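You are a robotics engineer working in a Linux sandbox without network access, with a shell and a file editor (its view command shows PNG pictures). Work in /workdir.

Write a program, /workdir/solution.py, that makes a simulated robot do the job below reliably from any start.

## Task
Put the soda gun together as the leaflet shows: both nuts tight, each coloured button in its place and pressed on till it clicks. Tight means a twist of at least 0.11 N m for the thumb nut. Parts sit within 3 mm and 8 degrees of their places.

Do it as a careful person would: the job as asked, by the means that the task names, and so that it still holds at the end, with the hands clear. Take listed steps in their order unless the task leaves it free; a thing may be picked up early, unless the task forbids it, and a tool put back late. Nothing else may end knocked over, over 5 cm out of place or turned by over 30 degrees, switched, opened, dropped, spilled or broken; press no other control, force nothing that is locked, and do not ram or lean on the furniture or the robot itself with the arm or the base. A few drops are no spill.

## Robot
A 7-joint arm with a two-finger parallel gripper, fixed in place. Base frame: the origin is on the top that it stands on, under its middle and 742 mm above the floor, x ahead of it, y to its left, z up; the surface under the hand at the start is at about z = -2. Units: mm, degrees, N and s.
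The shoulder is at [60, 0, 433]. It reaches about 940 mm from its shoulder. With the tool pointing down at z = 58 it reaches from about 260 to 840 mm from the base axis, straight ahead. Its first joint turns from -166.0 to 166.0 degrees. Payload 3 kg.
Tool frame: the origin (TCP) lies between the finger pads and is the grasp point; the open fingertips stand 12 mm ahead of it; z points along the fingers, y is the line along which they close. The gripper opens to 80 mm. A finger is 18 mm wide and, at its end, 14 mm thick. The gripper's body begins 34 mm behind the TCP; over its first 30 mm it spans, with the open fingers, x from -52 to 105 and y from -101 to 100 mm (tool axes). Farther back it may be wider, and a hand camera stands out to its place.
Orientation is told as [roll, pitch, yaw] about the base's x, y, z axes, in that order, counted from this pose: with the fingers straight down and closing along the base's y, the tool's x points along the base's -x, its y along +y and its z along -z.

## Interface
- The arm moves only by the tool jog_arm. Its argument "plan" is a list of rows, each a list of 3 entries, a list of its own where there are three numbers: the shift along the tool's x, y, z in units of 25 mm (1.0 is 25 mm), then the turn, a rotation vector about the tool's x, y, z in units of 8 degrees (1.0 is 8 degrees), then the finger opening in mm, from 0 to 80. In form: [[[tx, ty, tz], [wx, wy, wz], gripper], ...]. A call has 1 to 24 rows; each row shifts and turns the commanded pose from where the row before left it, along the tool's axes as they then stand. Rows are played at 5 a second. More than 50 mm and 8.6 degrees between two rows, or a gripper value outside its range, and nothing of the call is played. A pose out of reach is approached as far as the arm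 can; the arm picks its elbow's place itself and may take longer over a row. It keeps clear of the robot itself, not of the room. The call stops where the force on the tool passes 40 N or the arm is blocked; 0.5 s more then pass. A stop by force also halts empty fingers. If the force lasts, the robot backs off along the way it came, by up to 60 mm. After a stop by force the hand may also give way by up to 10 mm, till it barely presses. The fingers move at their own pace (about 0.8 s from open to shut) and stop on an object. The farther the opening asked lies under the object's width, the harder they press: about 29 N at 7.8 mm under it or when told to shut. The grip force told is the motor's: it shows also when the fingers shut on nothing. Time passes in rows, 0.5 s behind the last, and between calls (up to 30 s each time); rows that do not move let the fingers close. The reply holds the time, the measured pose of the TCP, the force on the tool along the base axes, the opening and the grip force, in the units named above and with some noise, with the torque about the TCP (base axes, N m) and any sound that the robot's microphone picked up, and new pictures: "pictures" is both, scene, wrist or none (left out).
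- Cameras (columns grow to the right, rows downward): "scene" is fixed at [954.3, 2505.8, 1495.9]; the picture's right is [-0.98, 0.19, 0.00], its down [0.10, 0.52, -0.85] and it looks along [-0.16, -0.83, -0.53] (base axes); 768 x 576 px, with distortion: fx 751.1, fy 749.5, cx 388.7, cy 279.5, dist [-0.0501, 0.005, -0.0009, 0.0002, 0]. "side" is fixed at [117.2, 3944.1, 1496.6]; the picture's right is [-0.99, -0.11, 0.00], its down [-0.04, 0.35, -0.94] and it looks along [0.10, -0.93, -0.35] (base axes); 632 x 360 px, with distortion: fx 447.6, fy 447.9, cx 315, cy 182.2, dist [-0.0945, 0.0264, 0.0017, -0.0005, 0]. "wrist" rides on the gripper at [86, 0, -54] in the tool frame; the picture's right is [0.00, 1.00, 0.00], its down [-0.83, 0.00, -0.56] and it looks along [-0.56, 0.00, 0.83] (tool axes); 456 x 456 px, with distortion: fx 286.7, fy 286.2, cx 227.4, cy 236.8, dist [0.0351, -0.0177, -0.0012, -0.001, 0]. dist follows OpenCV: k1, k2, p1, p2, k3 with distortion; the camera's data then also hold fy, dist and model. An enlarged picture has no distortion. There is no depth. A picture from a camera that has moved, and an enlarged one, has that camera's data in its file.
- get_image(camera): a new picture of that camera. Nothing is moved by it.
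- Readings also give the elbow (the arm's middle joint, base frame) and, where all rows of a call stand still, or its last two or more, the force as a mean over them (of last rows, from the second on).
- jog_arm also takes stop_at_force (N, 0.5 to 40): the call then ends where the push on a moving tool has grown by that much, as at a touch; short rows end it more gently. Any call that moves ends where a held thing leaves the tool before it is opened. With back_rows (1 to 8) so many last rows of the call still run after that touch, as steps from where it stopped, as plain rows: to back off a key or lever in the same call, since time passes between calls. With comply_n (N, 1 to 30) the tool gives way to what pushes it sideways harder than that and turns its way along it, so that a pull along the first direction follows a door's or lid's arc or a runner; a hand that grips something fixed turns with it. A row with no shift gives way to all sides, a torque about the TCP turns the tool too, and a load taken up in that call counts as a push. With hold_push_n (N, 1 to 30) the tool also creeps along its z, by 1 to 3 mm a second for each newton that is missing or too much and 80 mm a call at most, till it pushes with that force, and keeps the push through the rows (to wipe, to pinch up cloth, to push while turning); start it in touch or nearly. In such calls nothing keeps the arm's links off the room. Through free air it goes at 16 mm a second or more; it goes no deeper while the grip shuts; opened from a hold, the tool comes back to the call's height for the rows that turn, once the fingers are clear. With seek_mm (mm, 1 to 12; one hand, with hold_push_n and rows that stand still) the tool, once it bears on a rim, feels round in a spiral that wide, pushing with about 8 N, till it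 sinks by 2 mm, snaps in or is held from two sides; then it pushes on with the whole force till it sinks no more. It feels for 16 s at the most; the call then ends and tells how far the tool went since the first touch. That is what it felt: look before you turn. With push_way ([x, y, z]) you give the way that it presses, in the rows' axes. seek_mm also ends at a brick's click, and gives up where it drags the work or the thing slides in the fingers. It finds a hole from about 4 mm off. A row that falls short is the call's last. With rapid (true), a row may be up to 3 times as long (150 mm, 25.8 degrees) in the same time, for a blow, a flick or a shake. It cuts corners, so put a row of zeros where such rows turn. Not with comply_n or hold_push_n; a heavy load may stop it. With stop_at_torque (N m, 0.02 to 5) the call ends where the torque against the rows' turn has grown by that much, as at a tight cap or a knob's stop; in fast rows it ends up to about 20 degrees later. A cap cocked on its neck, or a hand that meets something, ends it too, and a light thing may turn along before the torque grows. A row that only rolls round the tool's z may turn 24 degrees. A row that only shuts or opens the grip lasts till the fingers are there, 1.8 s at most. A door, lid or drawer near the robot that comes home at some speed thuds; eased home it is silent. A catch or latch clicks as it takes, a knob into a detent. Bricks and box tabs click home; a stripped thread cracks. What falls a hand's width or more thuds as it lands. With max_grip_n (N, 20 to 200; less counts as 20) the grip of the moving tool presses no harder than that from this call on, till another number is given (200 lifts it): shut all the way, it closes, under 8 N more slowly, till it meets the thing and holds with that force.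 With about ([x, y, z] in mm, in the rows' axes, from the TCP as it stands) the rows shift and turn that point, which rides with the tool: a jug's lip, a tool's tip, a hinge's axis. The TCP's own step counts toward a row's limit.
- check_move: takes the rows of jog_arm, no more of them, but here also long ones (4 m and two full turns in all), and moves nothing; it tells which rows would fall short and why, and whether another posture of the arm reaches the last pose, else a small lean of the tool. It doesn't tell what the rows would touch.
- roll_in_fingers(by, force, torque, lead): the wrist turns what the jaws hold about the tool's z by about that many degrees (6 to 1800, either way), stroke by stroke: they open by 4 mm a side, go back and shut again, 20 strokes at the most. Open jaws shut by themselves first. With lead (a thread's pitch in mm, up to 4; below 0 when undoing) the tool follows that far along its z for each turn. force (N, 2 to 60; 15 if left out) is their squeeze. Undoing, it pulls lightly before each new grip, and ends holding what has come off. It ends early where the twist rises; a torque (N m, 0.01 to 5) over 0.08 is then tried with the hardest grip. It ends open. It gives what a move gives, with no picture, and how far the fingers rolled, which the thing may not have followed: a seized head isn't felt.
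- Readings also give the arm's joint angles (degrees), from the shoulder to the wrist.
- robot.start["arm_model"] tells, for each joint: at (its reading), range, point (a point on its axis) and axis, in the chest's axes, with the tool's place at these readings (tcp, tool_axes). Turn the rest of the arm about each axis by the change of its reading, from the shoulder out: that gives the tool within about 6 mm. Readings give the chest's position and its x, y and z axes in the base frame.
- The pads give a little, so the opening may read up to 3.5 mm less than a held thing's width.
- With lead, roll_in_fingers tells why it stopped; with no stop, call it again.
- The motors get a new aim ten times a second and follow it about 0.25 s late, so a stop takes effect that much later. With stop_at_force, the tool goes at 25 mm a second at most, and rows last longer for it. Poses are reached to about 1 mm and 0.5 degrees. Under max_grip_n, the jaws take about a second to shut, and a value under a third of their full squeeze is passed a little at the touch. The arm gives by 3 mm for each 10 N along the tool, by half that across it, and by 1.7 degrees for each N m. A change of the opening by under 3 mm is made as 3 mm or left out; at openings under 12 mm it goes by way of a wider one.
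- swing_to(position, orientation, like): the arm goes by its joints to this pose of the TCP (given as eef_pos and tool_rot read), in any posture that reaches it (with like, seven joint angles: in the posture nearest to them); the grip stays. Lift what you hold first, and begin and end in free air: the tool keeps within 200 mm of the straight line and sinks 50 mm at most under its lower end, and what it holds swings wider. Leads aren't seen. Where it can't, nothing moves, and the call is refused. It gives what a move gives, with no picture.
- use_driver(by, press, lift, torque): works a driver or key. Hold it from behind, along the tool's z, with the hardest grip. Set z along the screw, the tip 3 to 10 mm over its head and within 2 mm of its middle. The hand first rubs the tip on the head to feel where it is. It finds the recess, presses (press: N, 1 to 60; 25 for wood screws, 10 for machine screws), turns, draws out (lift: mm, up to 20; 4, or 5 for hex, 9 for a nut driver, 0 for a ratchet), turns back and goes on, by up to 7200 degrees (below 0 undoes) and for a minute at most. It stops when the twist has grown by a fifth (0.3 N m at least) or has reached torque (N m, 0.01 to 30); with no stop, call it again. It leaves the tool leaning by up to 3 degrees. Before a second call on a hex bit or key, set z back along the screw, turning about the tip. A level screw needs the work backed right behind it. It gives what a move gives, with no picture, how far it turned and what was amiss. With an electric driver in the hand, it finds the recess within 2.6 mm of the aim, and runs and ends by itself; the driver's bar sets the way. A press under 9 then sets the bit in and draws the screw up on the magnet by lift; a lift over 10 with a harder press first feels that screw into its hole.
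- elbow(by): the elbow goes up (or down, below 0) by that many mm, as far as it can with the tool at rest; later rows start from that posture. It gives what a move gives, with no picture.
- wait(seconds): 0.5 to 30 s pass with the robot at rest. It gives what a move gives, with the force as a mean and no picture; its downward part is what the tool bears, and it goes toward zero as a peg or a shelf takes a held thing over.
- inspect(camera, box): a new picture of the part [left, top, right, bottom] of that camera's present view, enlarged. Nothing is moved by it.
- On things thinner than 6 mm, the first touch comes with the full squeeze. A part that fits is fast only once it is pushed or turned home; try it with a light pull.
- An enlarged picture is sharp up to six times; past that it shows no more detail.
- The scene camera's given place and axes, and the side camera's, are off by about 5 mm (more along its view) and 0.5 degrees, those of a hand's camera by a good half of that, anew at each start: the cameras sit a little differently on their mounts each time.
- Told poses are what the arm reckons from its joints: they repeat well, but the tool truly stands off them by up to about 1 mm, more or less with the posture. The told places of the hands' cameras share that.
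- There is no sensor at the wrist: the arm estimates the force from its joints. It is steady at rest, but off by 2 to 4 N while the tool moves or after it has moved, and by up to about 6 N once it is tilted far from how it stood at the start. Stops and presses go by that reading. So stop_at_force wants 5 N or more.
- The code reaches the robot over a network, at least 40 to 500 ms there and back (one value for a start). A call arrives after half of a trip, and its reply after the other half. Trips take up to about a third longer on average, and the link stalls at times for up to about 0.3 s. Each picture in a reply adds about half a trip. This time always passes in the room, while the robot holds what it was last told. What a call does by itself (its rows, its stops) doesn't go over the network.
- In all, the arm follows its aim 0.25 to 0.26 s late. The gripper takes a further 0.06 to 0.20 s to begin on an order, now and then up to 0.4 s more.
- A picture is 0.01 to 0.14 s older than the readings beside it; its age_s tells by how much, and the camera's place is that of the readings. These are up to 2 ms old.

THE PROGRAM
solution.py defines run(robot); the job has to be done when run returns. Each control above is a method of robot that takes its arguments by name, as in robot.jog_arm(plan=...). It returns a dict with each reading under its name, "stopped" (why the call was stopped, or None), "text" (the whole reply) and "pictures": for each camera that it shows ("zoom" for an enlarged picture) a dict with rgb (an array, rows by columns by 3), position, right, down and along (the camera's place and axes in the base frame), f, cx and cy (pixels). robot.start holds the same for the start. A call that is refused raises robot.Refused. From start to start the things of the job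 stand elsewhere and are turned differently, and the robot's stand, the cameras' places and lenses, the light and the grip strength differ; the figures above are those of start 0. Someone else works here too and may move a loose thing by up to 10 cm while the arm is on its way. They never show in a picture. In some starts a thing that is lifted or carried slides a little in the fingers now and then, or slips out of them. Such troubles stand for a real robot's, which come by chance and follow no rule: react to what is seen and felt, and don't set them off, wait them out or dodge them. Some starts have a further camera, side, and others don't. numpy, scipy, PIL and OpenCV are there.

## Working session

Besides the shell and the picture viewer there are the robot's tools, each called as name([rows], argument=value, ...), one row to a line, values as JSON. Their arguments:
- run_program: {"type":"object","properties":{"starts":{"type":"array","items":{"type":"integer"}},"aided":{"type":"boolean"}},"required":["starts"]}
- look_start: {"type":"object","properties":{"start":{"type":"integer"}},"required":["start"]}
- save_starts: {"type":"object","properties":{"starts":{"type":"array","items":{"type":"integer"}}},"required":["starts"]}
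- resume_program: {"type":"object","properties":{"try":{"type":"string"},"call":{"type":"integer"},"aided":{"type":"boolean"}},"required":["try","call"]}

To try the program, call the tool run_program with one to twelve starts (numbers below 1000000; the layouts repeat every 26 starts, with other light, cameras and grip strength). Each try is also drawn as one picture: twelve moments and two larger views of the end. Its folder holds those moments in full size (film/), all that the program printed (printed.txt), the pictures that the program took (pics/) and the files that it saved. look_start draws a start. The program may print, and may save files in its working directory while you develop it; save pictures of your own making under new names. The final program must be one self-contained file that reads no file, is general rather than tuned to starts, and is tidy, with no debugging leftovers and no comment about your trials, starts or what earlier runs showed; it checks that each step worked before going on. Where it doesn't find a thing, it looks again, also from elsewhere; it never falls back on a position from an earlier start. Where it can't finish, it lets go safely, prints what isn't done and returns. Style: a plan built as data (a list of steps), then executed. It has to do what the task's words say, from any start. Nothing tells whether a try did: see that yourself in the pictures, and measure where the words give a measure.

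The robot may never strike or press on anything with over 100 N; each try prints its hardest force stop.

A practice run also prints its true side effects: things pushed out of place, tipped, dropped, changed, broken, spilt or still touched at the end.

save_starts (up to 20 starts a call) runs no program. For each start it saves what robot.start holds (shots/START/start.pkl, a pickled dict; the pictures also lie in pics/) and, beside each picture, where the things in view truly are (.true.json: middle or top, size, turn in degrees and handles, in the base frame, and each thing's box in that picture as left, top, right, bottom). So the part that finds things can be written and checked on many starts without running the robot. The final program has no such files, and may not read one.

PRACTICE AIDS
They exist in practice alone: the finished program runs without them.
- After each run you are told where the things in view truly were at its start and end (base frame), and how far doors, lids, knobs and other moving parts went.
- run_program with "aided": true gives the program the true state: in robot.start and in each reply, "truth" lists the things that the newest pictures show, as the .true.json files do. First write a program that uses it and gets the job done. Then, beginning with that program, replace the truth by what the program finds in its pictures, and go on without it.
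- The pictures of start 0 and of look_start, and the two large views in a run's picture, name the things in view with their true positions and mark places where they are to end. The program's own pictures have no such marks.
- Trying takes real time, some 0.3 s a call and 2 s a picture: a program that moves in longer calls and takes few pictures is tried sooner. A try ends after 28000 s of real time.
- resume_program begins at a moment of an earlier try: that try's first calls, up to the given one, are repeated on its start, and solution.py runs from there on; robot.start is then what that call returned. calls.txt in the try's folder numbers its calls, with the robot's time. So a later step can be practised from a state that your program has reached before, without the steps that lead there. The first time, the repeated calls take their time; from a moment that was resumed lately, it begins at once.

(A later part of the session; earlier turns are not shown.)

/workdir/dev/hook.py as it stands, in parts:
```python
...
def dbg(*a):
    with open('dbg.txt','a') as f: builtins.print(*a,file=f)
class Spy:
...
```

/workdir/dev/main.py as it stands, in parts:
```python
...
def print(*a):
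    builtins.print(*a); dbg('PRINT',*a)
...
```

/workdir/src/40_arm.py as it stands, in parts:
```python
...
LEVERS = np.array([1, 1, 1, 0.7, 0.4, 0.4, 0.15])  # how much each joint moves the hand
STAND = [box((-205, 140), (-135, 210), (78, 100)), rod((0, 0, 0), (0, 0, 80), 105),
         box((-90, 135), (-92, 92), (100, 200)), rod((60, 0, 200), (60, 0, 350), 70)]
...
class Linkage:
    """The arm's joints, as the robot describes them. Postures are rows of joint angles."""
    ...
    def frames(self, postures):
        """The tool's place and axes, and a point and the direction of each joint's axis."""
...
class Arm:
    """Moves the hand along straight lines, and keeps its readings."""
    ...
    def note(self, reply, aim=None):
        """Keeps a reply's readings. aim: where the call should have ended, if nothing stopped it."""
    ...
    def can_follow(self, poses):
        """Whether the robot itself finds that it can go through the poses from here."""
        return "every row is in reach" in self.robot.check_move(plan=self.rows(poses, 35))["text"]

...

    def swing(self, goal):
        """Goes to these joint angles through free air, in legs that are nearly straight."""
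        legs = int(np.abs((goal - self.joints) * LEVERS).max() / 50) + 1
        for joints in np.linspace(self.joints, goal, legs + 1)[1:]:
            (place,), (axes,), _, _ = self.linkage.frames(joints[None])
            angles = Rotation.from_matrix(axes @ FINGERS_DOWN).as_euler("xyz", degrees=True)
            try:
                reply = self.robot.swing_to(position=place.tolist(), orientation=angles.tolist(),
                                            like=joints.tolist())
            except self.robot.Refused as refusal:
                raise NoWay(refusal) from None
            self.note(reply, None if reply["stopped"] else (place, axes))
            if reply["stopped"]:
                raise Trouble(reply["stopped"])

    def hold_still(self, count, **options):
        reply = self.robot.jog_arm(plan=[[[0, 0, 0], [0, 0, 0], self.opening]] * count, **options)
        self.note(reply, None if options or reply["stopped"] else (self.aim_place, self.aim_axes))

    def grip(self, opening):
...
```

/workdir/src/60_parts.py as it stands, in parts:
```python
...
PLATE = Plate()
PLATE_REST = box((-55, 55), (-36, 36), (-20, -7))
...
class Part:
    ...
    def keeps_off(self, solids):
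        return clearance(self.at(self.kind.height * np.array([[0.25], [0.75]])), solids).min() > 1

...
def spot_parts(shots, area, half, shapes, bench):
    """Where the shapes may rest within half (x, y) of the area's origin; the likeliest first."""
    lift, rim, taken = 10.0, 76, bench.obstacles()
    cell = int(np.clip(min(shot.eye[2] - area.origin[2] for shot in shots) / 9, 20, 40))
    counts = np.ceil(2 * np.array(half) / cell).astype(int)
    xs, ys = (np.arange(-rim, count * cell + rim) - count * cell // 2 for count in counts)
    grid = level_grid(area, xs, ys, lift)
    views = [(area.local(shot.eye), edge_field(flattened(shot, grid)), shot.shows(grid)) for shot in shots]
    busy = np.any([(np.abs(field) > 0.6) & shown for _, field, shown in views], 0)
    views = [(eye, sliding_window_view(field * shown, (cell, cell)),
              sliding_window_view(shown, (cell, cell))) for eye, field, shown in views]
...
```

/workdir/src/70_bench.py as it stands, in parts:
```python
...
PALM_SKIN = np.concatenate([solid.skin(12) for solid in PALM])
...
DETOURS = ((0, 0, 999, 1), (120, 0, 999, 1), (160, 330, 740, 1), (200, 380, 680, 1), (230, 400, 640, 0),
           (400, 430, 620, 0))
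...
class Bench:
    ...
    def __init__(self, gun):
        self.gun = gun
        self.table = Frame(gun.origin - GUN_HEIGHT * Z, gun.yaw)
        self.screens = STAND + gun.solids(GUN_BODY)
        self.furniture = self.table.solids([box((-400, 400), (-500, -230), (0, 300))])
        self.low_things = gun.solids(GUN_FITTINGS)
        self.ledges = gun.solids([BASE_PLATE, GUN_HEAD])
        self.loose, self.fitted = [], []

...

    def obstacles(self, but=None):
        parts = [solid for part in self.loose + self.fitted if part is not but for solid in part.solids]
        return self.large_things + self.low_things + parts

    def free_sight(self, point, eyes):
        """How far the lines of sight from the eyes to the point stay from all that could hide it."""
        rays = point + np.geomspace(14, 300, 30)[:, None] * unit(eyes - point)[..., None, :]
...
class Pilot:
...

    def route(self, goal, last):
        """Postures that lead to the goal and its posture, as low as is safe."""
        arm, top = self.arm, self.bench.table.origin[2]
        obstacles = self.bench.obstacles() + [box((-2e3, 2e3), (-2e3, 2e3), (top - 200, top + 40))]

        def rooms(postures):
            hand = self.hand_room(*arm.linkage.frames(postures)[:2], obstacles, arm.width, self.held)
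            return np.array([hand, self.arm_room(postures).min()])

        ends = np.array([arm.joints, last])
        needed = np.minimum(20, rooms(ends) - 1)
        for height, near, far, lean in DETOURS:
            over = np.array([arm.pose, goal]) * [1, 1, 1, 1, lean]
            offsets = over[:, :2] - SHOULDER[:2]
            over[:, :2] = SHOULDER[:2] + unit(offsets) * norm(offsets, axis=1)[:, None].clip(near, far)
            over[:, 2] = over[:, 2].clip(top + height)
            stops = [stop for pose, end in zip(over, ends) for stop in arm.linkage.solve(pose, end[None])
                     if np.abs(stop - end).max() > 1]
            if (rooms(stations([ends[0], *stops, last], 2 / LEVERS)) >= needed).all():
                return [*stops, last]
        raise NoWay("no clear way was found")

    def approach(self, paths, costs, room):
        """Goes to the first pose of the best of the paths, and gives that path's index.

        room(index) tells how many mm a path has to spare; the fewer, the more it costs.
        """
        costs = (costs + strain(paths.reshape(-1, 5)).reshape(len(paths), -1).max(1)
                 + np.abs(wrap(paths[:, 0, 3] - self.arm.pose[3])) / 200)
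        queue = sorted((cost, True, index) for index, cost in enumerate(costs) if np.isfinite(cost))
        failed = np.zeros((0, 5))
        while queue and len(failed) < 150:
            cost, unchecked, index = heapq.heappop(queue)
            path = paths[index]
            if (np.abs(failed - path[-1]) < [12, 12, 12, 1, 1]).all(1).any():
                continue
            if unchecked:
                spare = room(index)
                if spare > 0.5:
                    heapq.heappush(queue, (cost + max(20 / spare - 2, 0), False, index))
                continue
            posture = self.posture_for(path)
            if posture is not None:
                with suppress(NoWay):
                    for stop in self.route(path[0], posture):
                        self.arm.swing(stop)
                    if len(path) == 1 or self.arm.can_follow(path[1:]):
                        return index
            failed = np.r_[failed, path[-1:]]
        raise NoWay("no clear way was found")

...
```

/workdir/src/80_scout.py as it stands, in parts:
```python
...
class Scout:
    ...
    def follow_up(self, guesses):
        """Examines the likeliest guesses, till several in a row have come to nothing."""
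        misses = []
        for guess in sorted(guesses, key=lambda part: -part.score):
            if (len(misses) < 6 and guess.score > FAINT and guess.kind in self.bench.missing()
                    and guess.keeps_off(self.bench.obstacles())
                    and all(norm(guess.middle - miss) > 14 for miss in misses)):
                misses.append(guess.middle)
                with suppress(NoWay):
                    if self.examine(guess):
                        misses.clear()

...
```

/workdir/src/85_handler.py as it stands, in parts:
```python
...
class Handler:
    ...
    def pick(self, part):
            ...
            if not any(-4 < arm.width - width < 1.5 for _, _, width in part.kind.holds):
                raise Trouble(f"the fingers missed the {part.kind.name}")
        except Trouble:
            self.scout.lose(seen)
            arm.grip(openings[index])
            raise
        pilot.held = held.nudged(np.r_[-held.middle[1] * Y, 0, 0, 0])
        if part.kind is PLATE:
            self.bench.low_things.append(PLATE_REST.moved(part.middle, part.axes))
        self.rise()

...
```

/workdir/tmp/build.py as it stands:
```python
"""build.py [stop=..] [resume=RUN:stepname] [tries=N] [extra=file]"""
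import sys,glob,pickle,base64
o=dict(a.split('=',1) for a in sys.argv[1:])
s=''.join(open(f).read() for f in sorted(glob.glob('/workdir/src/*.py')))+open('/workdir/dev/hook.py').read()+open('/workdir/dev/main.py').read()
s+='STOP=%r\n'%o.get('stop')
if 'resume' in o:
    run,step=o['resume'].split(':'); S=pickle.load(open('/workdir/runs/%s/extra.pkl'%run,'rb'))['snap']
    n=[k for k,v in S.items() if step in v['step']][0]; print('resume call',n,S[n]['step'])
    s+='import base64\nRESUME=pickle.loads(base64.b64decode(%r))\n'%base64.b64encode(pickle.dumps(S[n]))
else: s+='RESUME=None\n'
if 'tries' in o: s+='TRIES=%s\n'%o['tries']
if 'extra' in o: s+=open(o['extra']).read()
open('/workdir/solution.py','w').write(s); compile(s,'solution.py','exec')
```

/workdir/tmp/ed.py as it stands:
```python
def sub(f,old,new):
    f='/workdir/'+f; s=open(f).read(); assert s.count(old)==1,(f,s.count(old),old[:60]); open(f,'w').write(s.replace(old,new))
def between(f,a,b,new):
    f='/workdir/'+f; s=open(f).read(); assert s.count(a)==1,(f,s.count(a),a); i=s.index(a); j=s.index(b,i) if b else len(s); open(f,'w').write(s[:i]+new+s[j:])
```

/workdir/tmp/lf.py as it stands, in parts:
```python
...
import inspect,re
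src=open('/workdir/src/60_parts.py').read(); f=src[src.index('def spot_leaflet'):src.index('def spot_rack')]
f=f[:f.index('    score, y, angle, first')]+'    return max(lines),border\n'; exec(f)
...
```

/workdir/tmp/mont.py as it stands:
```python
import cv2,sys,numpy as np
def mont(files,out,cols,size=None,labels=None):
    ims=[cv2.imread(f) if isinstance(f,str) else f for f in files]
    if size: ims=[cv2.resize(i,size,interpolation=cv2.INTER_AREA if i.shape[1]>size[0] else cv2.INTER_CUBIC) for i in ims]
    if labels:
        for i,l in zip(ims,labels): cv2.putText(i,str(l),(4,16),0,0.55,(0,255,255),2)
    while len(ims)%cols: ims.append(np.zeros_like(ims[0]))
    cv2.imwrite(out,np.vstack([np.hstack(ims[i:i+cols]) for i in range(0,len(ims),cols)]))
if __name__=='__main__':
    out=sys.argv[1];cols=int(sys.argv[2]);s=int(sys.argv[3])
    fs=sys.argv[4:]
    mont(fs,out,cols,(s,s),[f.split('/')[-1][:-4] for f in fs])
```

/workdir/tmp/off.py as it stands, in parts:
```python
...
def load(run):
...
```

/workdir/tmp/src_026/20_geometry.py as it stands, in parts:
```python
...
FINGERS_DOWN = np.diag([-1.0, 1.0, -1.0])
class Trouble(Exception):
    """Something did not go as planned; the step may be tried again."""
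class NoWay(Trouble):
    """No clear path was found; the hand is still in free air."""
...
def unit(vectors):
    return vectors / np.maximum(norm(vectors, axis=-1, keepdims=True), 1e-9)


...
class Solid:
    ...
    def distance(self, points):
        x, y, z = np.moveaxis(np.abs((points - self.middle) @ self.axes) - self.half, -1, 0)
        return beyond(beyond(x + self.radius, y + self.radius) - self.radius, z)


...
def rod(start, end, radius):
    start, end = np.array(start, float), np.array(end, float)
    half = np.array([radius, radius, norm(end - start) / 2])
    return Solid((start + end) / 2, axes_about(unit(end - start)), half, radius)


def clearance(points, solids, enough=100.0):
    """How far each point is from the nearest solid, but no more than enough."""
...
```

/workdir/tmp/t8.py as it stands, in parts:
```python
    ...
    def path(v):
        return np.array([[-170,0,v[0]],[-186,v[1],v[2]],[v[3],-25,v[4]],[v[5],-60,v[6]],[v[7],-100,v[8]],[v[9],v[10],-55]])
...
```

```bash
cd /workdir && grep -nE "#(66[2-4]|67[3-7]|68[1-9]|69[0-9]) " runs/029_start200/dbg.txt | sed -E 's/([0-9]+\.[0-9])[0-9]+/\1/g' | cut -c1-250; grep -c REFUSED runs/0*/dbg.txt | grep -v ':0'; grep -h REFUSED runs/029_start200/dbg.txt | sed 's/.*}//' | sort | uniq -c; python3 - <<'E'
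import pickle
s=pickle.load(open('/workdir/shots/0/start.pkl','rb')); print(s['arm_model']['range'])
E
```

```text
961:   #662 1317.2 swing_to {'position': [531.2, 113.9, 156.0], 'like': [25, 24, -20, 141, -68, -4, -107]} [531.8, 113.3, 156.1] [2.9, 18.1, -176.0] F [1.4, -1.0, 0.4] Tz 0.1 w 79.8 0.1 q [22, 23, -17, 140, -68, -3, -106]
962:   #663 1319.6 swing_to {'position': [389.2, -23.3, 156.8], 'like': [27, 27, -41, 140, -136, -25, -62]} [388.4, -23.6, 157.5] [-0.2, -0.1, -170.1] F [0.6, -0.9, -2.2] Tz 0.0 w 79.8 0.1 q [27, 27, -41, 139, -135, -25, -61]
963:   #664 1321.6 swing_to {'position': [323.8, -18.7, 67.0], 'like': [-17, 32, 0, 148, -136, 0, -71]} [323.7, -18.3, 67.0] [0.2, -0.1, -169.8] F [0.9, -0.2, -0.9] Tz 0.1 w 79.8 0.1 q [-17, 31, 0, 148, -134, 0, -73]
975:   #673 1333.7 swing_to {'position': [323.6, -18.1, 116.8], 'like': [2, 23, -20, 153, -128, -9, -77]} [323.8, -17.7, 116.6] [0.2, -0.5, -170.2] F [0.4, -0.6, -3.6] Tz 0.1 w 14.8 44.8 q [4, 23, -21, 152, -128, -10, -76]
976:   #674 REFUSED swing_to {'position': [465.9, 78.6, 129.3], 'orientation': [6.5, 8.7, -172.7], 'like': [13.8, 21.3, -10.6, 148.8, -64.1, 2.4, -118.5]} it found no way there; nothing moved
977:   #675 REFUSED swing_to {'position': [465.9, 78.9, 129.3], 'orientation': [-1.6, 10.7, 141.5], 'like': [13.8, 21.4, -10.6, 148.8, -64.1, 2.4, -73.5]} it found no way there; nothing moved
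978:   #676 REFUSED swing_to {'position': [465.7, 78.8, 129.3], 'orientation': [-8.8, 6.4, 96.2], 'like': [13.9, 21.4, -10.7, 148.8, -64.2, 2.3, -28.4]} it found no way there; nothing moved
979:   #677 REFUSED swing_to {'position': [477.8, 73.9, 131.5], 'orientation': [-12.6, 0.1, 51.6], 'like': [22.7, 21.8, -17.8, 148.5, -55.2, 2.9, 9.9]} it found no way there; nothing moved
988:   #681 1338.7 swing_to {'position': [389.2, -22.6, 156.8], 'like': [32, 29, -46, 140, -131, -27, -66]} [389.2, -22.3, 156.5] [0.1, -0.3, -170.3] F [0.6, -0.4, -0.8] Tz 0.0 w 14.8 45.0 q [31, 29, -45, 140, -131, -27, -65]
989:   #682 REFUSED swing_to {'position': [508.9, 201.4, 154.6], 'orientation': [1.4, 19.1, -174.5], 'like': [39.2, 25.1, -22.4, 139.7, -65.4, -3.4, -99.1]} it found no way there; nothing moved
990:   #683 REFUSED swing_to {'position': [501.9, 203.3, 135.4], 'orientation': [-6.4, 16.3, 162.6], 'like': [39.1, 28.3, -22.4, 138.9, -65.3, -6.1, -76.6]} it found no way there; nothing moved
991:   #684 REFUSED swing_to {'position': [494.3, 221.0, 135.4], 'orientation': [0.0, 17.6, -173.9], 'like': [41.5, 28.4, -22.4, 138.8, -65.4, -5.8, -96.7]} it found no way there; nothing moved
992:   #685 REFUSED swing_to {'position': [477.1, 201.1, 135.2], 'orientation': [-1.3, 15.7, -174.5], 'like': [39.1, 26.7, -22.4, 142.6, -65.4, -8.0, -99.1]} it found no way there; nothing moved
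993:   #686 REFUSED swing_to {'position': [501.1, 203.8, 135.4], 'orientation': [-12.3, 12.5, 139.7], 'like': [39.2, 28.3, -22.4, 139.0, -65.4, -6.3, -54.0]} it found no way there; nothing moved
994:   #687 REFUSED swing_to {'position': [493.6, 221.4, 135.4], 'orientation': [-7.1, 16.1, 162.5], 'like': [41.5, 28.4, -22.4, 138.9, -65.3, -6.1, -74.3]} it found no way there; nothing moved
995:   #688 REFUSED swing_to {'position': [476.4, 201.5, 135.2], 'orientation': [-7.5, 13.8, 162.2], 'like': [39.0, 26.7, -22.3, 142.6, -65.3, -8.2, -76.7]} it found no way there; nothing moved
996:   #689 REFUSED swing_to {'position': [468.2, 219.7, 135.2], 'orientation': [-2.0, 15.6, -174.6], 'like': [41.6, 26.8, -22.4, 142.5, -65.4, -7.9, -96.6]} it found no way there; nothing moved
997:   #690 REFUSED swing_to {'position': [500.6, 204.0, 135.6], 'orientation': [-16.1, 6.9, 117.6], 'like': [39.5, 28.3, -22.7, 139.0, -65.6, -6.4, -31.3]} it found no way there; nothing moved
998:   #691 REFUSED swing_to {'position': [528.7, 205.1, 135.9], 'orientation': [2.9, 19.5, -173.0], 'like': [39.3, 30.1, -22.5, 134.9, -65.4, -3.7, -99.0]} it found no way there; nothing moved
999:   #692 REFUSED swing_to {'position': [492.8, 221.8, 135.4], 'orientation': [-12.8, 12.0, 139.7], 'like': [41.6, 28.4, -22.5, 138.9, -65.4, -6.3, -51.7]} it found no way there; nothing moved
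1000:   #693 REFUSED swing_to {'position': [475.6, 202.0, 135.3], 'orientation': [-12.3, 9.7, 139.6], 'like': [39.1, 26.7, -22.4, 142.7, -65.4, -8.4, -54.1]} it found no way there; nothing moved
1001:   #694 REFUSED swing_to {'position': [467.4, 220.1, 135.2], 'orientation': [-8.2, 13.5, 162.2], 'like': [41.5, 26.8, -22.3, 142.6, -65.3, -8.2, -74.1]} it found no way there; nothing moved
1002:   #695 REFUSED swing_to {'position': [500.8, 203.8, 135.7], 'orientation': [-17.6, 0.4, 96.0], 'like': [39.7, 28.3, -22.9, 139.0, -65.7, -6.3, -8.6]} it found no way there; nothing moved
1003:   #696 REFUSED swing_to {'position': [452.1, 199.7, 135.3], 'orientation': [-3.4, 13.8, -175.1], 'like': [39.0, 25.3, -22.3, 146.1, -65.4, -10.0, -99.2]} it found no way there; nothing moved
1004:   #697 REFUSED swing_to {'position': [528.0, 205.5, 135.8], 'orientation': [-5.2, 18.9, 163.0], 'like': [39.2, 30.1, -22.4, 135.0, -65.3, -4.0, -76.6]} it found no way there; nothing moved
1005:   #698 REFUSED swing_to {'position': [521.0, 222.8, 135.9], 'orientation': [2.1, 19.6, -173.1], 'like': [41.5, 30.2, -22.5, 134.9, -65.4, -3.7, -96.8]} it found no way there; nothing moved
1006:   #699 REFUSED swing_to {'position': [492.4, 222.0, 135.6], 'orientation': [-16.4, 6.3, 117.7], 'like': [41.8, 28.4, -22.7, 139.0, -65.6, -6.3, -29.0]} it found no way there; nothing moved
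runs/026_start15/dbg.txt:3
runs/026_start23/dbg.txt:1
runs/026_start3/dbg.txt:3
runs/027_start133/dbg.txt:1
runs/028_start158/dbg.txt:7
runs/028_start174/dbg.txt:3
runs/029_start185/dbg.txt:3
runs/029_start197/dbg.txt:3
runs/029_start200/dbg.txt:2254
   2254  it found no way there; nothing moved
[[-164.0, 164.0], [-99.0, 99.0], [-164.0, 164.0], [6.0, 174.0], [-164.0, 164.0], [-33.0, 179.0], [-209.0, 119.0]]
```

View /workdir/runs/029_start200/film.png

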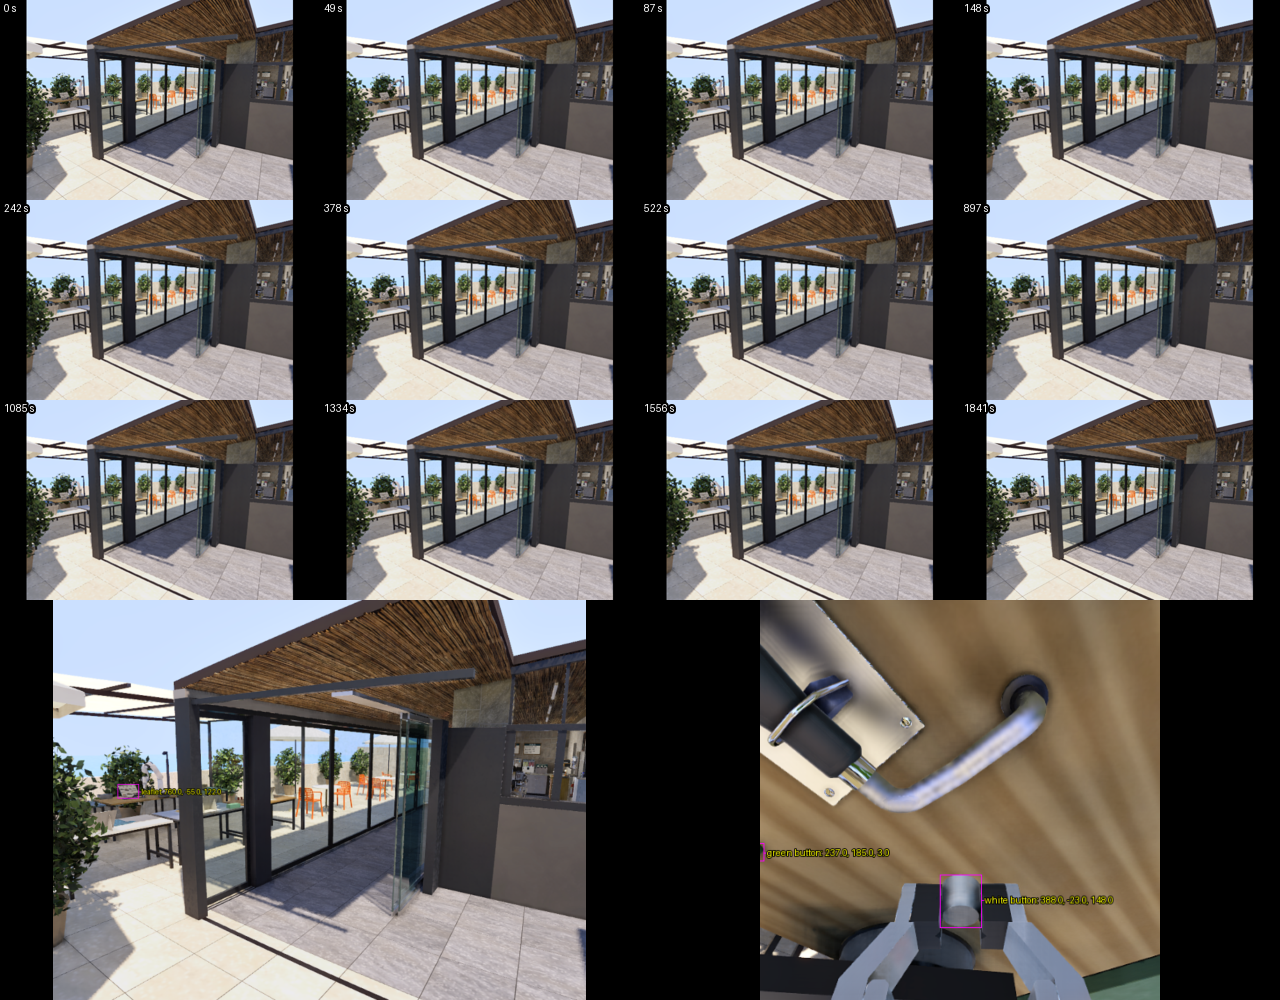

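```bash
cd /workdir && cat > tmp/ref.py <<'E'
exec(open('/workdir/tmp/off.py').read())
import re,ast
rows=[]
for f in sorted(glob.glob('runs/0*/dbg.txt')):
    q=None;w=None;p=None
    for l in open(f):
        m=re.search(r"(REFUSED )?swing_to (\{.*?\})",l)
        if m and q is not None:
            d=ast.literal_eval(m.group(2)); rows.append((f.split('/')[1],bool(m.group(1)),np.array(q),np.array(d['like']),w,p,np.array(d['position']),l.split()[0]))
        m=re.search(r"(\[[-\d., ]+\]) \[[-\d., ]+\] F .* w ([\d.-]+) [\d.-]+ q (\[.*?\])",l)
        if m: q=ast.literal_eval(m.group(3)); w=float(m.group(2)); p=np.array(ast.literal_eval(m.group(1)))
pickle.dump(rows,open('tmp/swings.pkl','wb'))
print(len(rows))
seen=set()
for r in rows:
    k=(r[0],tuple(r[2]//5))
    if r[1] and k not in seen:
        seen.add(k); print('REF',r[0],r[7],r[2],r[3].round().astype(int),r[4],r[5].round(),r[6].round())
print()
for r in rows:
    if not r[1] and abs(r[2][4]-r[3][4])>45 and r[4]<75: print('ok ',r[0],r[7],r[2],r[3].round().astype(int),r[4],r[5].round(),r[6].round())
E
python3 tmp/ref.py | cut -c1-170 | head -90
```

```text
11258
REF 026_start15 #331 [  27   46    3   89   -6   58 -189] [  61   31  -15  146 -125   66    1] 8.6 [623. 311. 150.] [478. 216. 150.]
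REF 026_start15 #333 [  26   42    4   90   -7   62 -189] [  64   24  -17  146 -114   64   -7] 8.6 [624. 311. 190.] [479. 217. 190.]
REF 026_start23 #733 [ 38  29   0 126   0  24  33] [ 33  31   9 155   7  39   6] 79.7 [492. 343. 146.] [180. 157.  65.]
REF 026_start3 #440 [  2  -7  -1 155   0  32 -73] [ -22  -50    0  157    0   73 -127] 79.9 [462.  11. 269.] [ 331. -108.  459.]
REF 026_start3 #875 [  23  -35   -1  156   -1   61 -146] [ -22  -50    0  157    0   73 -127] 79.7 [370. 122. 397.] [ 331. -108.  459.]
REF 027_start133 #450 [ 24  27  21 147  61  -9 -38] [   0   25   45  147  129  -23 -102] 18.1 [395. 254. 116.] [306. 170. 155.]
REF 028_start158 #661 [  74   -9    0  154    1   44 -173] [ 120   -4    0  155    0   39 -180] 80.0 [149. 357. 272.] [-126.  321.  237.]
REF 028_start158 #990 [  91   -5    1  155    0   34 -177] [ 120   -4    0  155    0   39 -180] 80.0 [ 44. 385. 250.] [-126.  321.  237.]
REF 028_start158 #1105 [-53 -33  44 152  16  59 -15] [ -8 -36  92 150  30  50 115] 80.0 [418. -77. 370.] [172. 354. 239.]
REF 028_start158 #1210 [ 85  -7   7 153   2  54 -89] [ 120   -4    0  155    0   39 -180] 80.0 [ 42. 333. 261.] [-126.  321.  237.]
REF 028_start158 #1212 [ 86 -18   7 167   5  30 -90] [ 131   11   -2  141   -2   48 -184] 80.0 [ 42. 333. 262.] [-189.  320.  204.]
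REF 028_start158 #1217 [ 112   11    7  140   -1   48 -178] [ 112  -18    8  144    3   54 -182] 80.0 [-145.  354.  204.] [-156.  372.  393.]
REF 028_start174 #692 [ -9  22  18 152 129  -9  37] [  6  21   9 149  65   3  28] 15.3 [323. -20. 117.] [468.  58. 130.]
REF 029_start185 #412 [ 25  27  21 148  62 -10   0] [  1  25  45 147 129 -22 -72] 17.8 [393. 252. 115.] [306. 170. 154.]
REF 029_start185 #416 [ 38  22   6 148  72  -7 -16] [ -1  29  47 141 130 -27 -82] 17.8 [418. 214. 136.] [331. 188. 158.]
REF 029_start185 #419 [ 40  24   4 148  79 -10 -30] [ -1  29  47 141 130 -27 -90] 17.8 [411. 181. 128.] [331. 188. 158.]
REF 029_start197 #361 [  28   46    1   89   -5   59 -190] [  61   31  -15  146 -125   67    1] 8.4 [623. 310. 150.] [478. 216. 151.]
REF 029_start197 #363 [  27   42    2   90   -5   62 -190] [  64   24  -17  146 -114   64   -7] 8.4 [623. 311. 191.] [478. 217. 191.]
REF 029_start200 #674 [   4   23  -21  152 -128  -10  -76] [  14   21  -11  149  -64    2 -119] 14.8 [324. -18. 117.] [466.  79. 129.]
REF 029_start200 #682 [  31   29  -45  140 -131  -27  -65] [ 39  25 -22 140 -65  -3 -99] 14.8 [389. -22. 156.] [509. 201. 155.]

ok  026_start10 #376 [  21   25   -4  120   20   44 -140] [ 44  23 -11 137 -48  56 -72] 8.5 [579. 179. 194.] [451. 130. 163.]
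ok  026_start10 #377 [ 43  22  -9 137 -48  56 -71] [  68   20  -18  154 -117   67   -3] 8.5 [451. 132. 164.] [436. 206. 194.]
ok  026_start10 #707 [   0   13   15  167 -139   30 -185] [  10   21   11  146  -66   42 -175] 15.0 [304.  70. 113.] [433.  88. 128.]
ok  026_start10 #708 [   9   21   11  145  -66   42 -175] [  19   29    7  124    8   54 -165] 15.0 [433.  89. 128.] [464. 225. 146.]
ok  026_start15 #335 [  26   42    4   90   -7   62 -189] [ 41  32  -5 121 -72  64 -96] 8.6 [624. 311. 190.] [567. 191. 189.]
ok  026_start15 #336 [ 40  31  -4 121 -72  64 -95] [  55   21  -13  152 -137   66   -2] 8.6 [568. 191. 189.] [478. 214. 190.]
ok  026_start15 #343 [  53   32   -9  147 -136   70    3] [ 53  42  -5 120 -65  78   4] 8.6 [478. 215. 134.] [490. 210. 141.]
ok  026_start15 #344 [ 51  41  -4 119 -66  78   3] [52 50 -1 93  6 85  4] 8.6 [490. 210. 141.] [354. 402. 110.]
ok  026_start15 #393 [ 63  22  -7 148   2  -5   9] [  63   32  -16  143 -115   65   -2] 8.6 [337. 385. 150.] [479. 217. 150.]
ok  026_start15 #641 [  2  35   3 119  16  60  14] [ 32  38   3 110 -37  62 -29] 15.1 [494.  95. 111.] [544. 237. 143.]
ok  026_start23 #322 [  23   50    3   91   32   50 -128] [ 40  41  -3 113 -54  49 -67] 8.6 [619. 340. 112.] [555. 261. 107.]
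ok  026_start23 #323 [ 39  40  -2 112 -54  49 -67] [  56   32  -10  134 -141   47   -6] 8.6 [555. 261. 106.] [481. 340. 136.]
ok  026_start23 #329 [  54   31   -8  133 -140   47   -6] [ 54  40  -4 114 -67  66  -1] 8.6 [481. 340. 136.] [509. 310. 142.]
ok  026_start23 #330 [ 53  40  -3 114 -67  66   0] [54 49  0 95  6 85  5] 8.6 [509. 310. 142.] [331. 409. 112.]
ok  026_start23 #744 [ 21  20  17 160  11  43   8] [ 44  41   4 105 -36  72 -24] 15.3 [181. 157. 112.] [474. 324. 145.]
ok  026_start3 #1098 [  60   14  -19  163 -116    9   -1] [ 34   9  -4 161 -16  25 -13] 8.8 [228. 177. 119.] [334. 156. 148.]
ok  026_start3 #1338 [  28   21    3  156  119   13 -178] [ 60  20 -24 162  60   7 -46] 9.0 [304. 122.  91.] [351.  92. 116.]
ok  026_start3 #1339 [ 56  19 -21 162  57   5 -44] [ 91  19 -53 167   0   1  87] 9.0 [350.  91. 116.] [360. 155. 148.]
ok  027_start133 #364 [  52   13  -11  163 -124   10   -4] [ 34   9  -3 161 -16  24 -13] 9.0 [228. 178. 120.] [335. 157. 148.]
ok  027_start133 #384 [  33   21    0  156  127   14 -174] [ 63  21 -27 162  64   7 -43] 8.8 [304. 123.  91.] [352.  91. 118.]
ok  027_start133 #385 [ 59  19 -24 161  62   6 -43] [ 92  19 -53 167   0   1  88] 8.8 [352.  91. 118.] [360. 156. 148.]
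ok  027_start133 #449 [ 48  30   0 147   0   2  18] [ 24  27  23 147  64 -10 -42] 18.1 [336. 313.  78.] [394. 254. 116.]
ok  027_start133 #499 [ 24   7   6 171 -13   1 -97] [  65    9  -17  169   45    4 -138] 28.4 [305. 170. 147.] [305. 170. 146.]
ok  027_start141 #327 [  56   31    1  140  -85   28 -198] [ 13   8   8 143  -2  29  39] 8.5 [289. 335.  71.] [497. 175. 229.]
ok  027_start141 #591 [ 47  14 -29 166 144  17  25] [ 33  14 -14 158  68  25   8] 17.2 [289.  22. 120.] [371.  98. 131.]
ok  027_start141 #592 [ 33  14 -14 157  68  24   7] [ 19  14   1 149  -9  32  -9] 17.2 [371.  98. 131.] [419. 129. 157.]
ok  028_start134 #671 [  25   20   -1  141   51   36 -149] [ 29  17   0 150   0  13 -98] 0.0 [430. 208. 144.] [429. 209. 148.]
ok  028_start147 #603 [  9  37   2 116  13  63  12] [ 38  44   3  98 -35  67 -33] 14.8 [496. 130. 112.] [558. 312. 145.]
ok  028_start174 #695 [ -9  22  18 152 129  -9  37] [ 15  22   2 149  74   3  67] 15.3 [323. -20. 117.] [458.  54. 126.]
ok  028_start174 #696 [ 14  21   2 148  73   3  66] [ 41  20 -14 145  18  16  95] 15.3 [458.  54. 126.] [476. 176. 147.]
ok  028_start178 #546 [-38  22   3 136   3  66   3] [-16  37  -1 112 -43  64 -31] 15.3 [ 340. -176.  158.] [ 526. -252.  151.]
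ok  028_start178 #707 [-19  17   0 163   0  45   0] [-17  30   0 125 -46  60 -26] 15.3 [221. -55. 119.] [ 472. -226.  151.]
ok  029_start158 #531 [ 67  15 -28 158  46  10 111] [  28   13    0  162    0    6 -155] 32.2 [376. 170. 144.] [376. 170. 143.]
ok  029_start169 #661 [ 19  26  -2 138  53  46  19] [ 36  35   0 115 -63  43 -46] 14.4 [422. 186. 118.] [578. 291. 151.]
ok  029_start185 #318 [  50   13   -9  163 -125   11   -3] [ 34   9  -4 161 -16  25 -13] 9.0 [227. 177. 119.] [335. 156. 148.]
ok  029_start185 #340 [  34   22   -1  156  128   14 -175] [ 63  21 -27 161  64   7 -44] 8.8 [304. 122.  90.] [353.  90. 118.]
ok  029_start185 #341 [ 59  20 -24 161  62   6 -43] [ 91  19 -52 166   0   1  88] 8.8 [352.  90. 118.] [361. 156. 147.]
ok  029_start185 #411 [ 48  30   0 147   1   1  67] [ 25  28  23 147  65 -10  -2] 17.8 [335. 312.  76.] [393. 252. 115.]
ok  029_start185 #415 [ 77  18 -32 152  28  11  37] [ 38  23   7 147  79  -8 -22] 17.8 [393. 251. 159.] [418. 214. 136.]
ok  029_start185 #421 [ 51  24  -6 149  78  -7 -26] [ 14  17  18 159  12   0  20] 17.8 [411. 181. 128.] [385. 211. 138.]
ok  029_start185 #422 [ 14  17  18 158  12   0  20] [-23  10  42 168 -54   8  67] 17.8 [385. 212. 138.] [306. 170. 154.]
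ok  029_start185 #445 [ 42   6  -3 171  13   1  20] [  4   8  19 169 -43   4  60] 31.5 [306. 169. 149.] [306. 170. 148.]
ok  029_start185 #454 [ 44   6  -5 172  11   1  22] [  5   9  17 169 -45   4  63] 32.5 [305. 169. 148.] [306. 170. 147.]
ok  029_start185 #472 [ 40   7  -1 171  13   0 -42] [  5   9  16 169 -46   4   0] 28.3 [305. 169. 147.] [306. 170. 146.]
ok  029_start193 #528 [  10   18   -7  159 -129   -2  -16] [ 15  15  -4 159 -65   4 -28] 17.8 [271.  76. 119.] [377. 129. 134.]
ok  029_start193 #529 [ 14  15  -3 158 -65   3 -28] [ 20  12   0 158   0  10 -40] 17.8 [378. 129. 135.] [419. 129. 155.]
ok  029_start197 #365 [  27   42    2   90   -5   62 -190] [ 42  32  -5 121 -71  65 -96] 8.4 [623. 311. 191.] [567. 189. 190.]
ok  029_start197 #366 [ 40  31  -4 121 -71  64 -95] [  55   21  -13  152 -137   67   -1] 8.4 [567. 190. 191.] [478. 215. 191.]
ok  029_start197 #568 [  2  35   4 119  15  60  14] [ 32  38   3 110 -37  62 -29] 15.4 [494.  95. 110.] [544. 237. 143.]
ok  029_start203 #361 [ 89  58 -58 102  27  60 106] [ 67  46 -32 110 -19  64  37] 8.5 [566. 324. 193.] [529. 210. 147.]
ok  029_start203 #362 [ 66  45 -31 110 -20  64  38] [ 46  33  -6 118 -66  68 -31] 8.5 [530. 210. 147.] [556. 219. 192.]
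```

```bash
cd /workdir && cat > tmp/ref2.py <<'E'
exec(open('/workdir/tmp/off.py').read())
rows=pickle.load(open('tmp/swings.pkl','rb'))
L=Linkage(pickle.load(open('shots/0/start.pkl','rb')))
def feat(q0,q1):
    Q=np.linspace(q0,q1,21); p,a,piv,h=L.frames(Q)
    sink=min(p[0,2],p[-1,2])-p[:,2].min()
    u=unit(p[-1]-p[0]); dev=norm(np.cross(p-p[0],u),axis=1).max()
    lean=np.degrees(np.arccos(-a[:,2,2]))
    pts=p[:,None]+PALM_SKIN@a.transpose(0,2,1)
    fore=np.array([rod(piv[i,3],piv[i,5],1).distance(pts[i]).min() for i in range(21)])
    st=clearance(pts,STAND,300).min(1)
    wr=np.concatenate([np.linspace(p - 137 * a[..., 2], p - 247 * a[..., 2], 4),np.linspace(piv[:, 5], piv[:, 3], 6)[:3],[piv[:, 5] + 45 * h[:, 5], piv[:, 5] - 45 * h[:, 5]]])
    ws=clearance(wr,STAND,300).min(0)-58
    return [sink,dev,lean.max(),lean.max()-max(lean[0],lean[-1]),fore.min(),st.min(),ws[0],ws.min(),ws[-1]]
seen=set()
print('sink dev lean extra fore stand wrist0 wristmin wrist1')
for r in rows:
    k=(r[0],tuple(r[2]//5))
    if r[1] and k not in seen:
        seen.add(k); print('REF',r[0],r[7],np.round(feat(r[2],r[3])),r[4])
F=[(feat(r[2],r[3]),r) for r in rows if not r[1] and (abs(r[2][4]-r[3][4])>25 or max(abs(r[2][4]),abs(r[3][4]))>60)]
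A=np.array([f for f,r in F]); print(len(A)); print(A.min(0).round(),A.max(0).round())
for f,r in sorted(F,key=lambda x:x[0][7])[:14]: print('ok',r[0],r[7],np.round(f),r[4],r[2],r[3].round())
print()
for f,r in sorted(F,key=lambda x:-x[0][0])[:6]: print('ok',r[0],r[7],np.round(f),r[4],r[2],r[3].round())
E
python3 tmp/ref2.py | cut -c1-190
```

```text
sink dev lean extra fore stand wrist0 wristmin wrist1
REF 026_start15 #331 [ 17.  48.  75.   0.  99. 230. 242.  99.  99.] 8.6
REF 026_start15 #333 [ 16.  38.  75.   0.  99. 225. 242. 142. 142.] 8.6
REF 026_start23 #733 [  3.  32.  45.   0.  99.  19. 242.  81.  81.] 79.7
REF 026_start3 #440 [  0.  28.  nan  nan 106. 194. 206. 206. 242.] 79.9
REF 026_start3 #875 [  0.  25.  nan  nan 110. 197. 242. 242. 242.] 79.7
REF 027_start133 #450 [  0.  23.  nan  nan 106.  80. 157. 151. 151.] 18.1
REF 028_start158 #661 [  0.  30.  10.   0. 124. 181. 215. 201. 201.] 80.0
REF 028_start158 #990 [  0.  12.  10.   0. 124. 181. 202. 201. 201.] 80.0
REF 028_start158 #1105 [  0. 105.  20.   0.  99. 198. 242. 210. 210.] 80.0
REF 028_start158 #1210 [  0.  12.  20.   0. 106. 181. 217. 201. 201.] 80.0
REF 028_start158 #1212 [  0.  22.  20.   0. 106. 155. 159. 159. 216.] 80.0
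REF 028_start158 #1217 [  0.  10.  nan  nan 124. 179. 242. 242. 242.] 80.0
REF 028_start174 #692 [  1.  24.  11.   0. 103. 137. 141. 141. 171.] 15.3
REF 029_start185 #412 [  0.  23.  11.   0. 100. 114. 150. 150. 150.] 17.8
REF 029_start185 #416 [  4.  21.  13.   0. 100. 133. 165. 165. 180.] 17.8
REF 029_start185 #419 [  2.  17.  13.   0. 103. 123. 154. 154. 180.] 17.8
REF 029_start197 #361 [ 16.  51.  76.   0.  99. 230. 242.  98.  98.] 8.4
REF 029_start197 #363 [ 16.  41.  75.   0.  99. 225. 242. 141. 141.] 8.4
REF 029_start200 #674 [  1.   7.  11.   0. 107. 139. 141. 141. 172.] 14.8
REF 029_start200 #682 [  7.  21.  19.   0. 107. 204. 206. 206. 222.] 14.8
333
[ 0.  0. nan nan 99. 11. 35. 27. 27.] [ 61. 114.  nan  nan 124. 300. 242. 242. 242.]
ok 028_start144 #532 [  0.  46.  18.   0. 107.  11. 191.  27.  27.] 80.1 [ 61   3 -14 152  44  27 113] [ 29  31  23 163 105  -2 115]
ok 027_start144 #497 [  0.  17.  16.   0. 107.  12. 121.  28.  28.] 80.1 [ 52  18  -5 158  58   8  89] [ 28  31  23 163 105  -2 115]
ok 027_start144 #518 [  0.  49.  16.   0. 100.  12. 189.  28.  28.] 79.7 [ 34  -1   4 156   0  24   9] [ 28  31  23 163 105  -2 115]
ok 027_start144 #539 [  0.  50.  16.   0. 100.  12. 189.  28.  28.] 79.7 [ 33  -1   5 156   0  24   8] [ 28  31  23 163 105  -2 115]
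ok 027_start144 #560 [  0.  50.  16.   0.  99.  13. 189.  29.  29.] 80.1 [ 34  -1   4 156   0  25   9] [ 28  31  23 163 104  -2 115]
ok 026_start10 #698 [  0.   7.  28.   0. 121.  31. 124.  35.  35.] 80.0 [  -2    9   15  159 -125   20 -204] [  -3   27   18  163 -144   40 -183]
ok 027_start144 #508 [  0.   1.  14.   0. 107.  21.  35.  35.  51.] 79.7 [ 21  34  25 157 124  -7  90] [ 13  27  24 157 141  -5  90]
ok 028_start144 #534 [  0.  20.  22.   0. 100.  23.  37.  37. 132.] 80.1 [ 21  33  27 159 115  -6 100] [ -8  14  54 158  64  10 -28]
ok 027_start144 #550 [  0.   1.  14.   0. 107.  24.  38.  38.  51.] 80.1 [ 20  34  26 157 122  -6  92] [ 13  27  24 157 141  -5  90]
ok 028_start144 #537 [  0.  11.  27.   0. 113.  31. 139.  39.  39.] 80.1 [ -21   12   48  162  -17   19 -143] [ -11   30   22  169  -45   15 -133]
ok 027_start144 #529 [  0.   1.  14.   0. 107.  28.  42.  42.  51.] 79.7 [ 21  34  25 156 124  -7  91] [ 13  27  24 157 141  -5  90]
ok 026_start10 #706 [  0.   1.  28.   0. 124.  36.  43.  43.  46.] 15.0 [   0   26   15  162 -144   38 -181] [   0   14   16  167 -140   30 -186]
ok 027_start141 #581 [  0.  32.  17.   2. 102.  63. 237.  47.  47.] 79.8 [ 74  32 -42 135  49  28  66] [ 48  15 -30 166 145  17  25]
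ok 027_start141 #590 [  0.   1.  15.   0. 102.  61.  48.  47.  47.] 17.2 [ 47  26 -27 163 148  25  24] [ 48  15 -30 166 145  17  25]

ok 026_start15 #393 [ 61. 114.  75.   0.  99.  84. 191. 113. 113.] 8.6 [ 63  22  -7 148   2  -5   9] [  63   32  -16  143 -115   65   -2]
ok 026_start15 #406 [ 35.  43.  nan  nan  99. 225. 144. 144. 242.] 80.0 [  61   24  -14  146 -114   65   -6] [ 21  40   0  97   0  43 -29]
ok 027_start141 #341 [ 30.  50.  51.   0. 100. 222. 242. 184. 184.] 80.0 [  2  40  11 105  15  82  20] [ 19  15   0 151 -35   6  54]
ok 026_start10 #391 [ 27.  35.  71.   0.  99. 190. 134. 134. 242.] 79.8 [  62   17  -15  154 -119   62   -5] [ 24  38   0  99   0  42 -29]
ok 027_start151 #311 [ 22.  26.  52.   0.  99. 300. 242. 242. 242.] 79.9 [ 29  37   1 117  -2  25 -11] [ 46  58  -2  80 -37  82 -32]
ok 027_start134 #320 [ 18.  25.  15.   0. 103. 220. 242. 191. 191.] 8.7 [ 32  25   6 129 -24  37 -30] [  73   24  -38  149    2    8 -105]/workdir/tmp/ref2.py:8: RuntimeWarning: invalid value encountered in arccos
  lean=np.degrees(np.arccos(-a[:,2,2]))
```

```bash
cd /workdir && cat > tmp/x1.py <<'E'
def run(robot):
    arm=Arm(Spy(robot))
    def sw(q):
        (place,), (axes,), _, _ = arm.linkage.frames(q[None])
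        angles = Rotation.from_matrix(axes @ FINGERS_DOWN).as_euler("xyz", degrees=True)
        try:
            arm.note(arm.robot.swing_to(position=place.tolist(), orientation=angles.tolist(), like=q.tolist())); return True
        except robot.Refused: return False
    q0=arm.joints.copy(); q1=np.array([13.8, 21.3, -10.6, 148.8, -64.1, 2.4, -118.5])
    for f in (1,.9,.8,.7,.6,.5,.4,.3,.2,.1):
        ok=sw(q0+f*(q1-q0)); print(f,ok,arm.joints.round())
        if ok: break
    for f in np.arange(f+.1,1.61,.1):
        ok=sw(q0+f*(q1-q0)); print('then',round(f,1),ok,arm.joints.round())
E
python3 tmp/build.py extra=tmp/x1.py; grep -nE "^ *67[2-5]" runs/029_start200/calls.txt | cut -c1-150
```

```text
672:672 1332.1 s jog_arm
673:673 1333.7 s swing_to
674:674 1335.3 s jog_arm
675:675 1336.5 s wait
```

resume_program(try="029_start200", call=673)

```text
start 200: the program ran to its end; ended at 1343 s after 10 calls; force stops 0; side effects: gun white is still touched; picture: runs/030_start200/film.png
truly, at the start (base frame, mm): valve middle [757.0, 337.0, 15.0], turned 113.0 degrees; valve middle [645.0, 500.0, 15.0], turned -175.0 degrees; valve middle [486.0, 324.0, 15.0], turned -29.0 degrees; valve middle [493.0, 447.0, 15.0], turned 151.0 degrees; valve middle [554.0, 420.0, 15.0], turned -84.0 degrees; valve middle [481.0, 232.0, 18.0], turned -104.0 degrees; button plate middle [642.0, 102.0, 13.0], turned -122.0 degrees; thumb nut middle [351.0, 241.0, 6.0], turned -78.0 degrees; thumb nut middle [224.0, 42.0, 6.0], turned 155.0 degrees; red button middle [470.0, -27.0, 3.0], turned 83.0 degrees; orange button middle [347.0, -242.0, 3.0], turned 31.0 degrees; blue button middle [504.0, -61.0, 3.0], turned 87.0 degrees; leaflet middle [760.0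, -55.0, 122.0], turned -121.0 degrees
truly, at the end (base frame, mm): 
1 False [   5.   23.  -21.  152. -128.  -10.  -76.]
0.9 True [  11.   22.  -10.  149.  -71.    1. -114.]
then 1.0 True [  12.   21.   -9.  149.  -64.    3. -118.]
then 1.1 True [  14.   21.   -9.  148.  -58.    4. -122.]
then 1.2 True [  14.   21.   -7.  148.  -54.    5. -124.]
then 1.3 True [  15.   21.   -6.  147.  -47.    7. -130.]
then 1.4 True [  18.   20.   -7.  148.  -39.    7. -135.]
then 1.5 True [  16.   20.   -3.  147.  -36.    9. -136.]
then 1.6 True [  17.   20.   -2.  146.  -28.   10. -142.]
```

```bash
cd /workdir && cat tmp/ed.py && cat > tmp/e1.py <<'E'
exec(open('/workdir/tmp/ed.py').read())
between('40_arm.py','    def swing(self, goal):','    def hold_still(','''    def swing(self, goal):
        """Goes to these joint angles, in legs that are nearly straight; tells whether the robot would."""
        for longest in (50, 12):
            legs = int(np.abs((goal - self.joints) * LEVERS).max() / longest) + 1
            with suppress(self.robot.Refused):
                for joints in np.linspace(self.joints, goal, legs + 1)[1:]:
                    self.swing_leg(joints)
                return True
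        return False

    def swing_leg(self, joints):
        (place,), (axes,), _, _ = self.linkage.frames(joints[None])
        angles = Rotation.from_matrix(axes @ FINGERS_DOWN).as_euler("xyz", degrees=True)
        reply = self.robot.swing_to(position=place.tolist(), orientation=angles.tolist(), like=joints.tolist())
        self.note(reply, None if reply["stopped"] else (place, axes))
        if reply["stopped"]:
            raise Trouble(reply["stopped"])

''')
sub('70_bench.py','''    def route(self, goal, last):
        """Postures that lead to the goal and its posture, as low as is safe."""''','''    def route(self, goal, last, detours):
        """Postures that lead to the goal and its posture, by the first of the detours that is clear."""''')
sub('70_bench.py','for height, near, far, lean in DETOURS:','for height, near, far, lean in detours:')
sub('70_bench.py','''                return [*stops, last]
        raise NoWay("no clear way was found")
''','''                return [*stops, last]
        return []
''')
sub('70_bench.py','failed = np.zeros((0, 5))','failed, refusals = np.zeros((0, 5)), 0')
sub('70_bench.py','''            if posture is not None:
                with suppress(NoWay):
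                    for stop in self.route(path[0], posture):
                        self.arm.swing(stop)
                    if len(path) == 1 or self.arm.can_follow(path[1:]):
                        return index
''','''            stops = [] if posture is None else self.route(path[0], posture, DETOURS[refusals % len(DETOURS):])
            if not all(map(self.arm.swing, stops)):
                refusals += 1
            elif stops and (len(path) == 1 or self.arm.can_follow(path[1:])):
                return index
''')
sub('70_bench.py','        self.loose, self.fitted = [], []','        self.plate_rests, self.loose, self.fitted = [], [], []')
sub('70_bench.py','''    def obstacles(self, but=None):
        parts = [solid for part in self.loose + self.fitted if part is not but for solid in part.solids]
        return self.large_things + self.low_things + parts
''','''    def obstacles(self, but=None):
        """All that is in the way, but for one part and what it is meant to rest on."""
        parts = [solid for part in self.loose + self.fitted if part is not but for solid in part.solids]
        rests = [] if but and but.kind is PLATE else self.plate_rests
        return self.large_things + self.low_things + rests + parts
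''')
sub('85_handler.py','self.bench.low_things.append(PLATE_REST','self.bench.plate_rests.append(PLATE_REST')
sub('60_parts.py','10.0, 76, bench.obstacles()','10.0, 76, bench.obstacles(but=shapes[0])')
sub('80_scout.py','guess.keeps_off(self.bench.obstacles())','guess.keeps_off(self.bench.obstacles(but=guess))')
E
python3 tmp/e1.py && grep -n "def swing" -A24 src/40_arm.py | head -40; tmp/sum.sh 029_start185 "NOTHING|PRINT|REFUSED|feel" 500; grep -n "force" runs/029_start185/dbg.txt | grep -v "as much as was asked" | grep -v "stop_at_force" | cut -c1-300 | head; grep -nE "passed|40 N" runs/029_start185/dbg.txt | cut -c1-400
```

```text
def sub(f,old,new):
    f='/workdir/'+f; s=open(f).read(); assert s.count(old)==1,(f,s.count(old),old[:60]); open(f,'w').write(s.replace(old,new))
def between(f,a,b,new):
    f='/workdir/'+f; s=open(f).read(); assert s.count(a)==1,(f,s.count(a),a); i=s.index(a); j=s.index(b,i) if b else len(s); open(f,'w').write(s[:i]+new+s[j:])
 thumb nut 1 #399;pk [ 0. 0. 13.2] -0; #412 REFUSED swing_to {'position': [305.5627795242961, 169.7074656035797, 154.11839910817423], 'orientation': [-4.749889962047873; #416 REFUSED swing_to {'position': [331.478404736784, 187.61527220773064, 158.45177228215522], 'orientation': [7.092829143763598e; #419 REFUSED swing_to {'position': [331.47964786625937, 187.61347358620588, 158.45177281753217], 'orientation': [1.15189547784662;cg [ 0.2 -0. 13.5] 1;h 4.9;on 4.8 s0.49;
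 take hand away #753;PRINT The soda gun is put together.;END;

694:   #492 1034.1 roll_in_fingers {'by': 360, 'force': 40, 'torque': 0.1} [305.9, 169.6, 100.8] [0.1, 0.1, 38.0] F [0.2, -1.2, -0.3] Tz 0.13 w 28.3 0.1 q [38, 22, -17, 162, -61, -7, 45] fingers rolled: 9.0 strokes: 2 stopped: the twist at the wrist rose to the torque asked for
791:   #566 1308.5 roll_in_fingers {'by': 360, 'force': 40, 'torque': 0.1} [416.9, 166.4, 100.4] [0.1, -0.1, 26.1] F [0.4, -1.8, -0.3] Tz 0.01 w 28.3 0.0 q [24, 24, 0, 153, 0, 2, 0] fingers rolled: 166.0 strokes: 4 stopped: the twist at the wrist rose to the torque asked for
833:   #594 1348.5 jog22 g0 {'stop_at_force': 33.0} [335.9, 181.8, 104.7] [0.2, 0.1, 43.4] F [1.2, -0.8, 3.0] Tz 0.11 w 0.2 0.1 q [32, 20, 0, 163, 0, -3, -10] heard: snap stops so far: 1, the hardest at 56 N stopped in row 14: the force on the tool passed its limit at 56 N (the readings are from after the stop); the commanded pose is now the measured oneTraceback (most recent call last):
  File "/workdir/tmp/e1.py", line 2, in <module>
    between('40_arm.py','    def swing(self, goal):','    def hold_still(','''    def swing(self, goal):
    ~~~~~~~^^^^^^^^^^^^^^^^^^^^^^^^^^^^^^^^^^^^^^^^^^^^^^^^^^^^^^^^^^^^^^^^^^^^^^^^^^^^^^^^^^^^^^^^^^^^^
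            """Goes to these joint angles, in legs that are nearly straight; tells whether the robot would."""
            ^^^^^^^^^^^^^^^^^^^^^^^^^^^^^^^^^^^^^^^^^^^^^^^^^^^^^^^^^^^^^^^^^^^^^^^^^^^^^^^^^^^^^^^^^^^^^^^^^^
    ...<15 lines>...
    
    
    ''')
    ^^^^
  File "<string>", line 4, in between
FileNotFoundError: [Errno 2] No such file or directory: '/workdir/40_arm.py'
```

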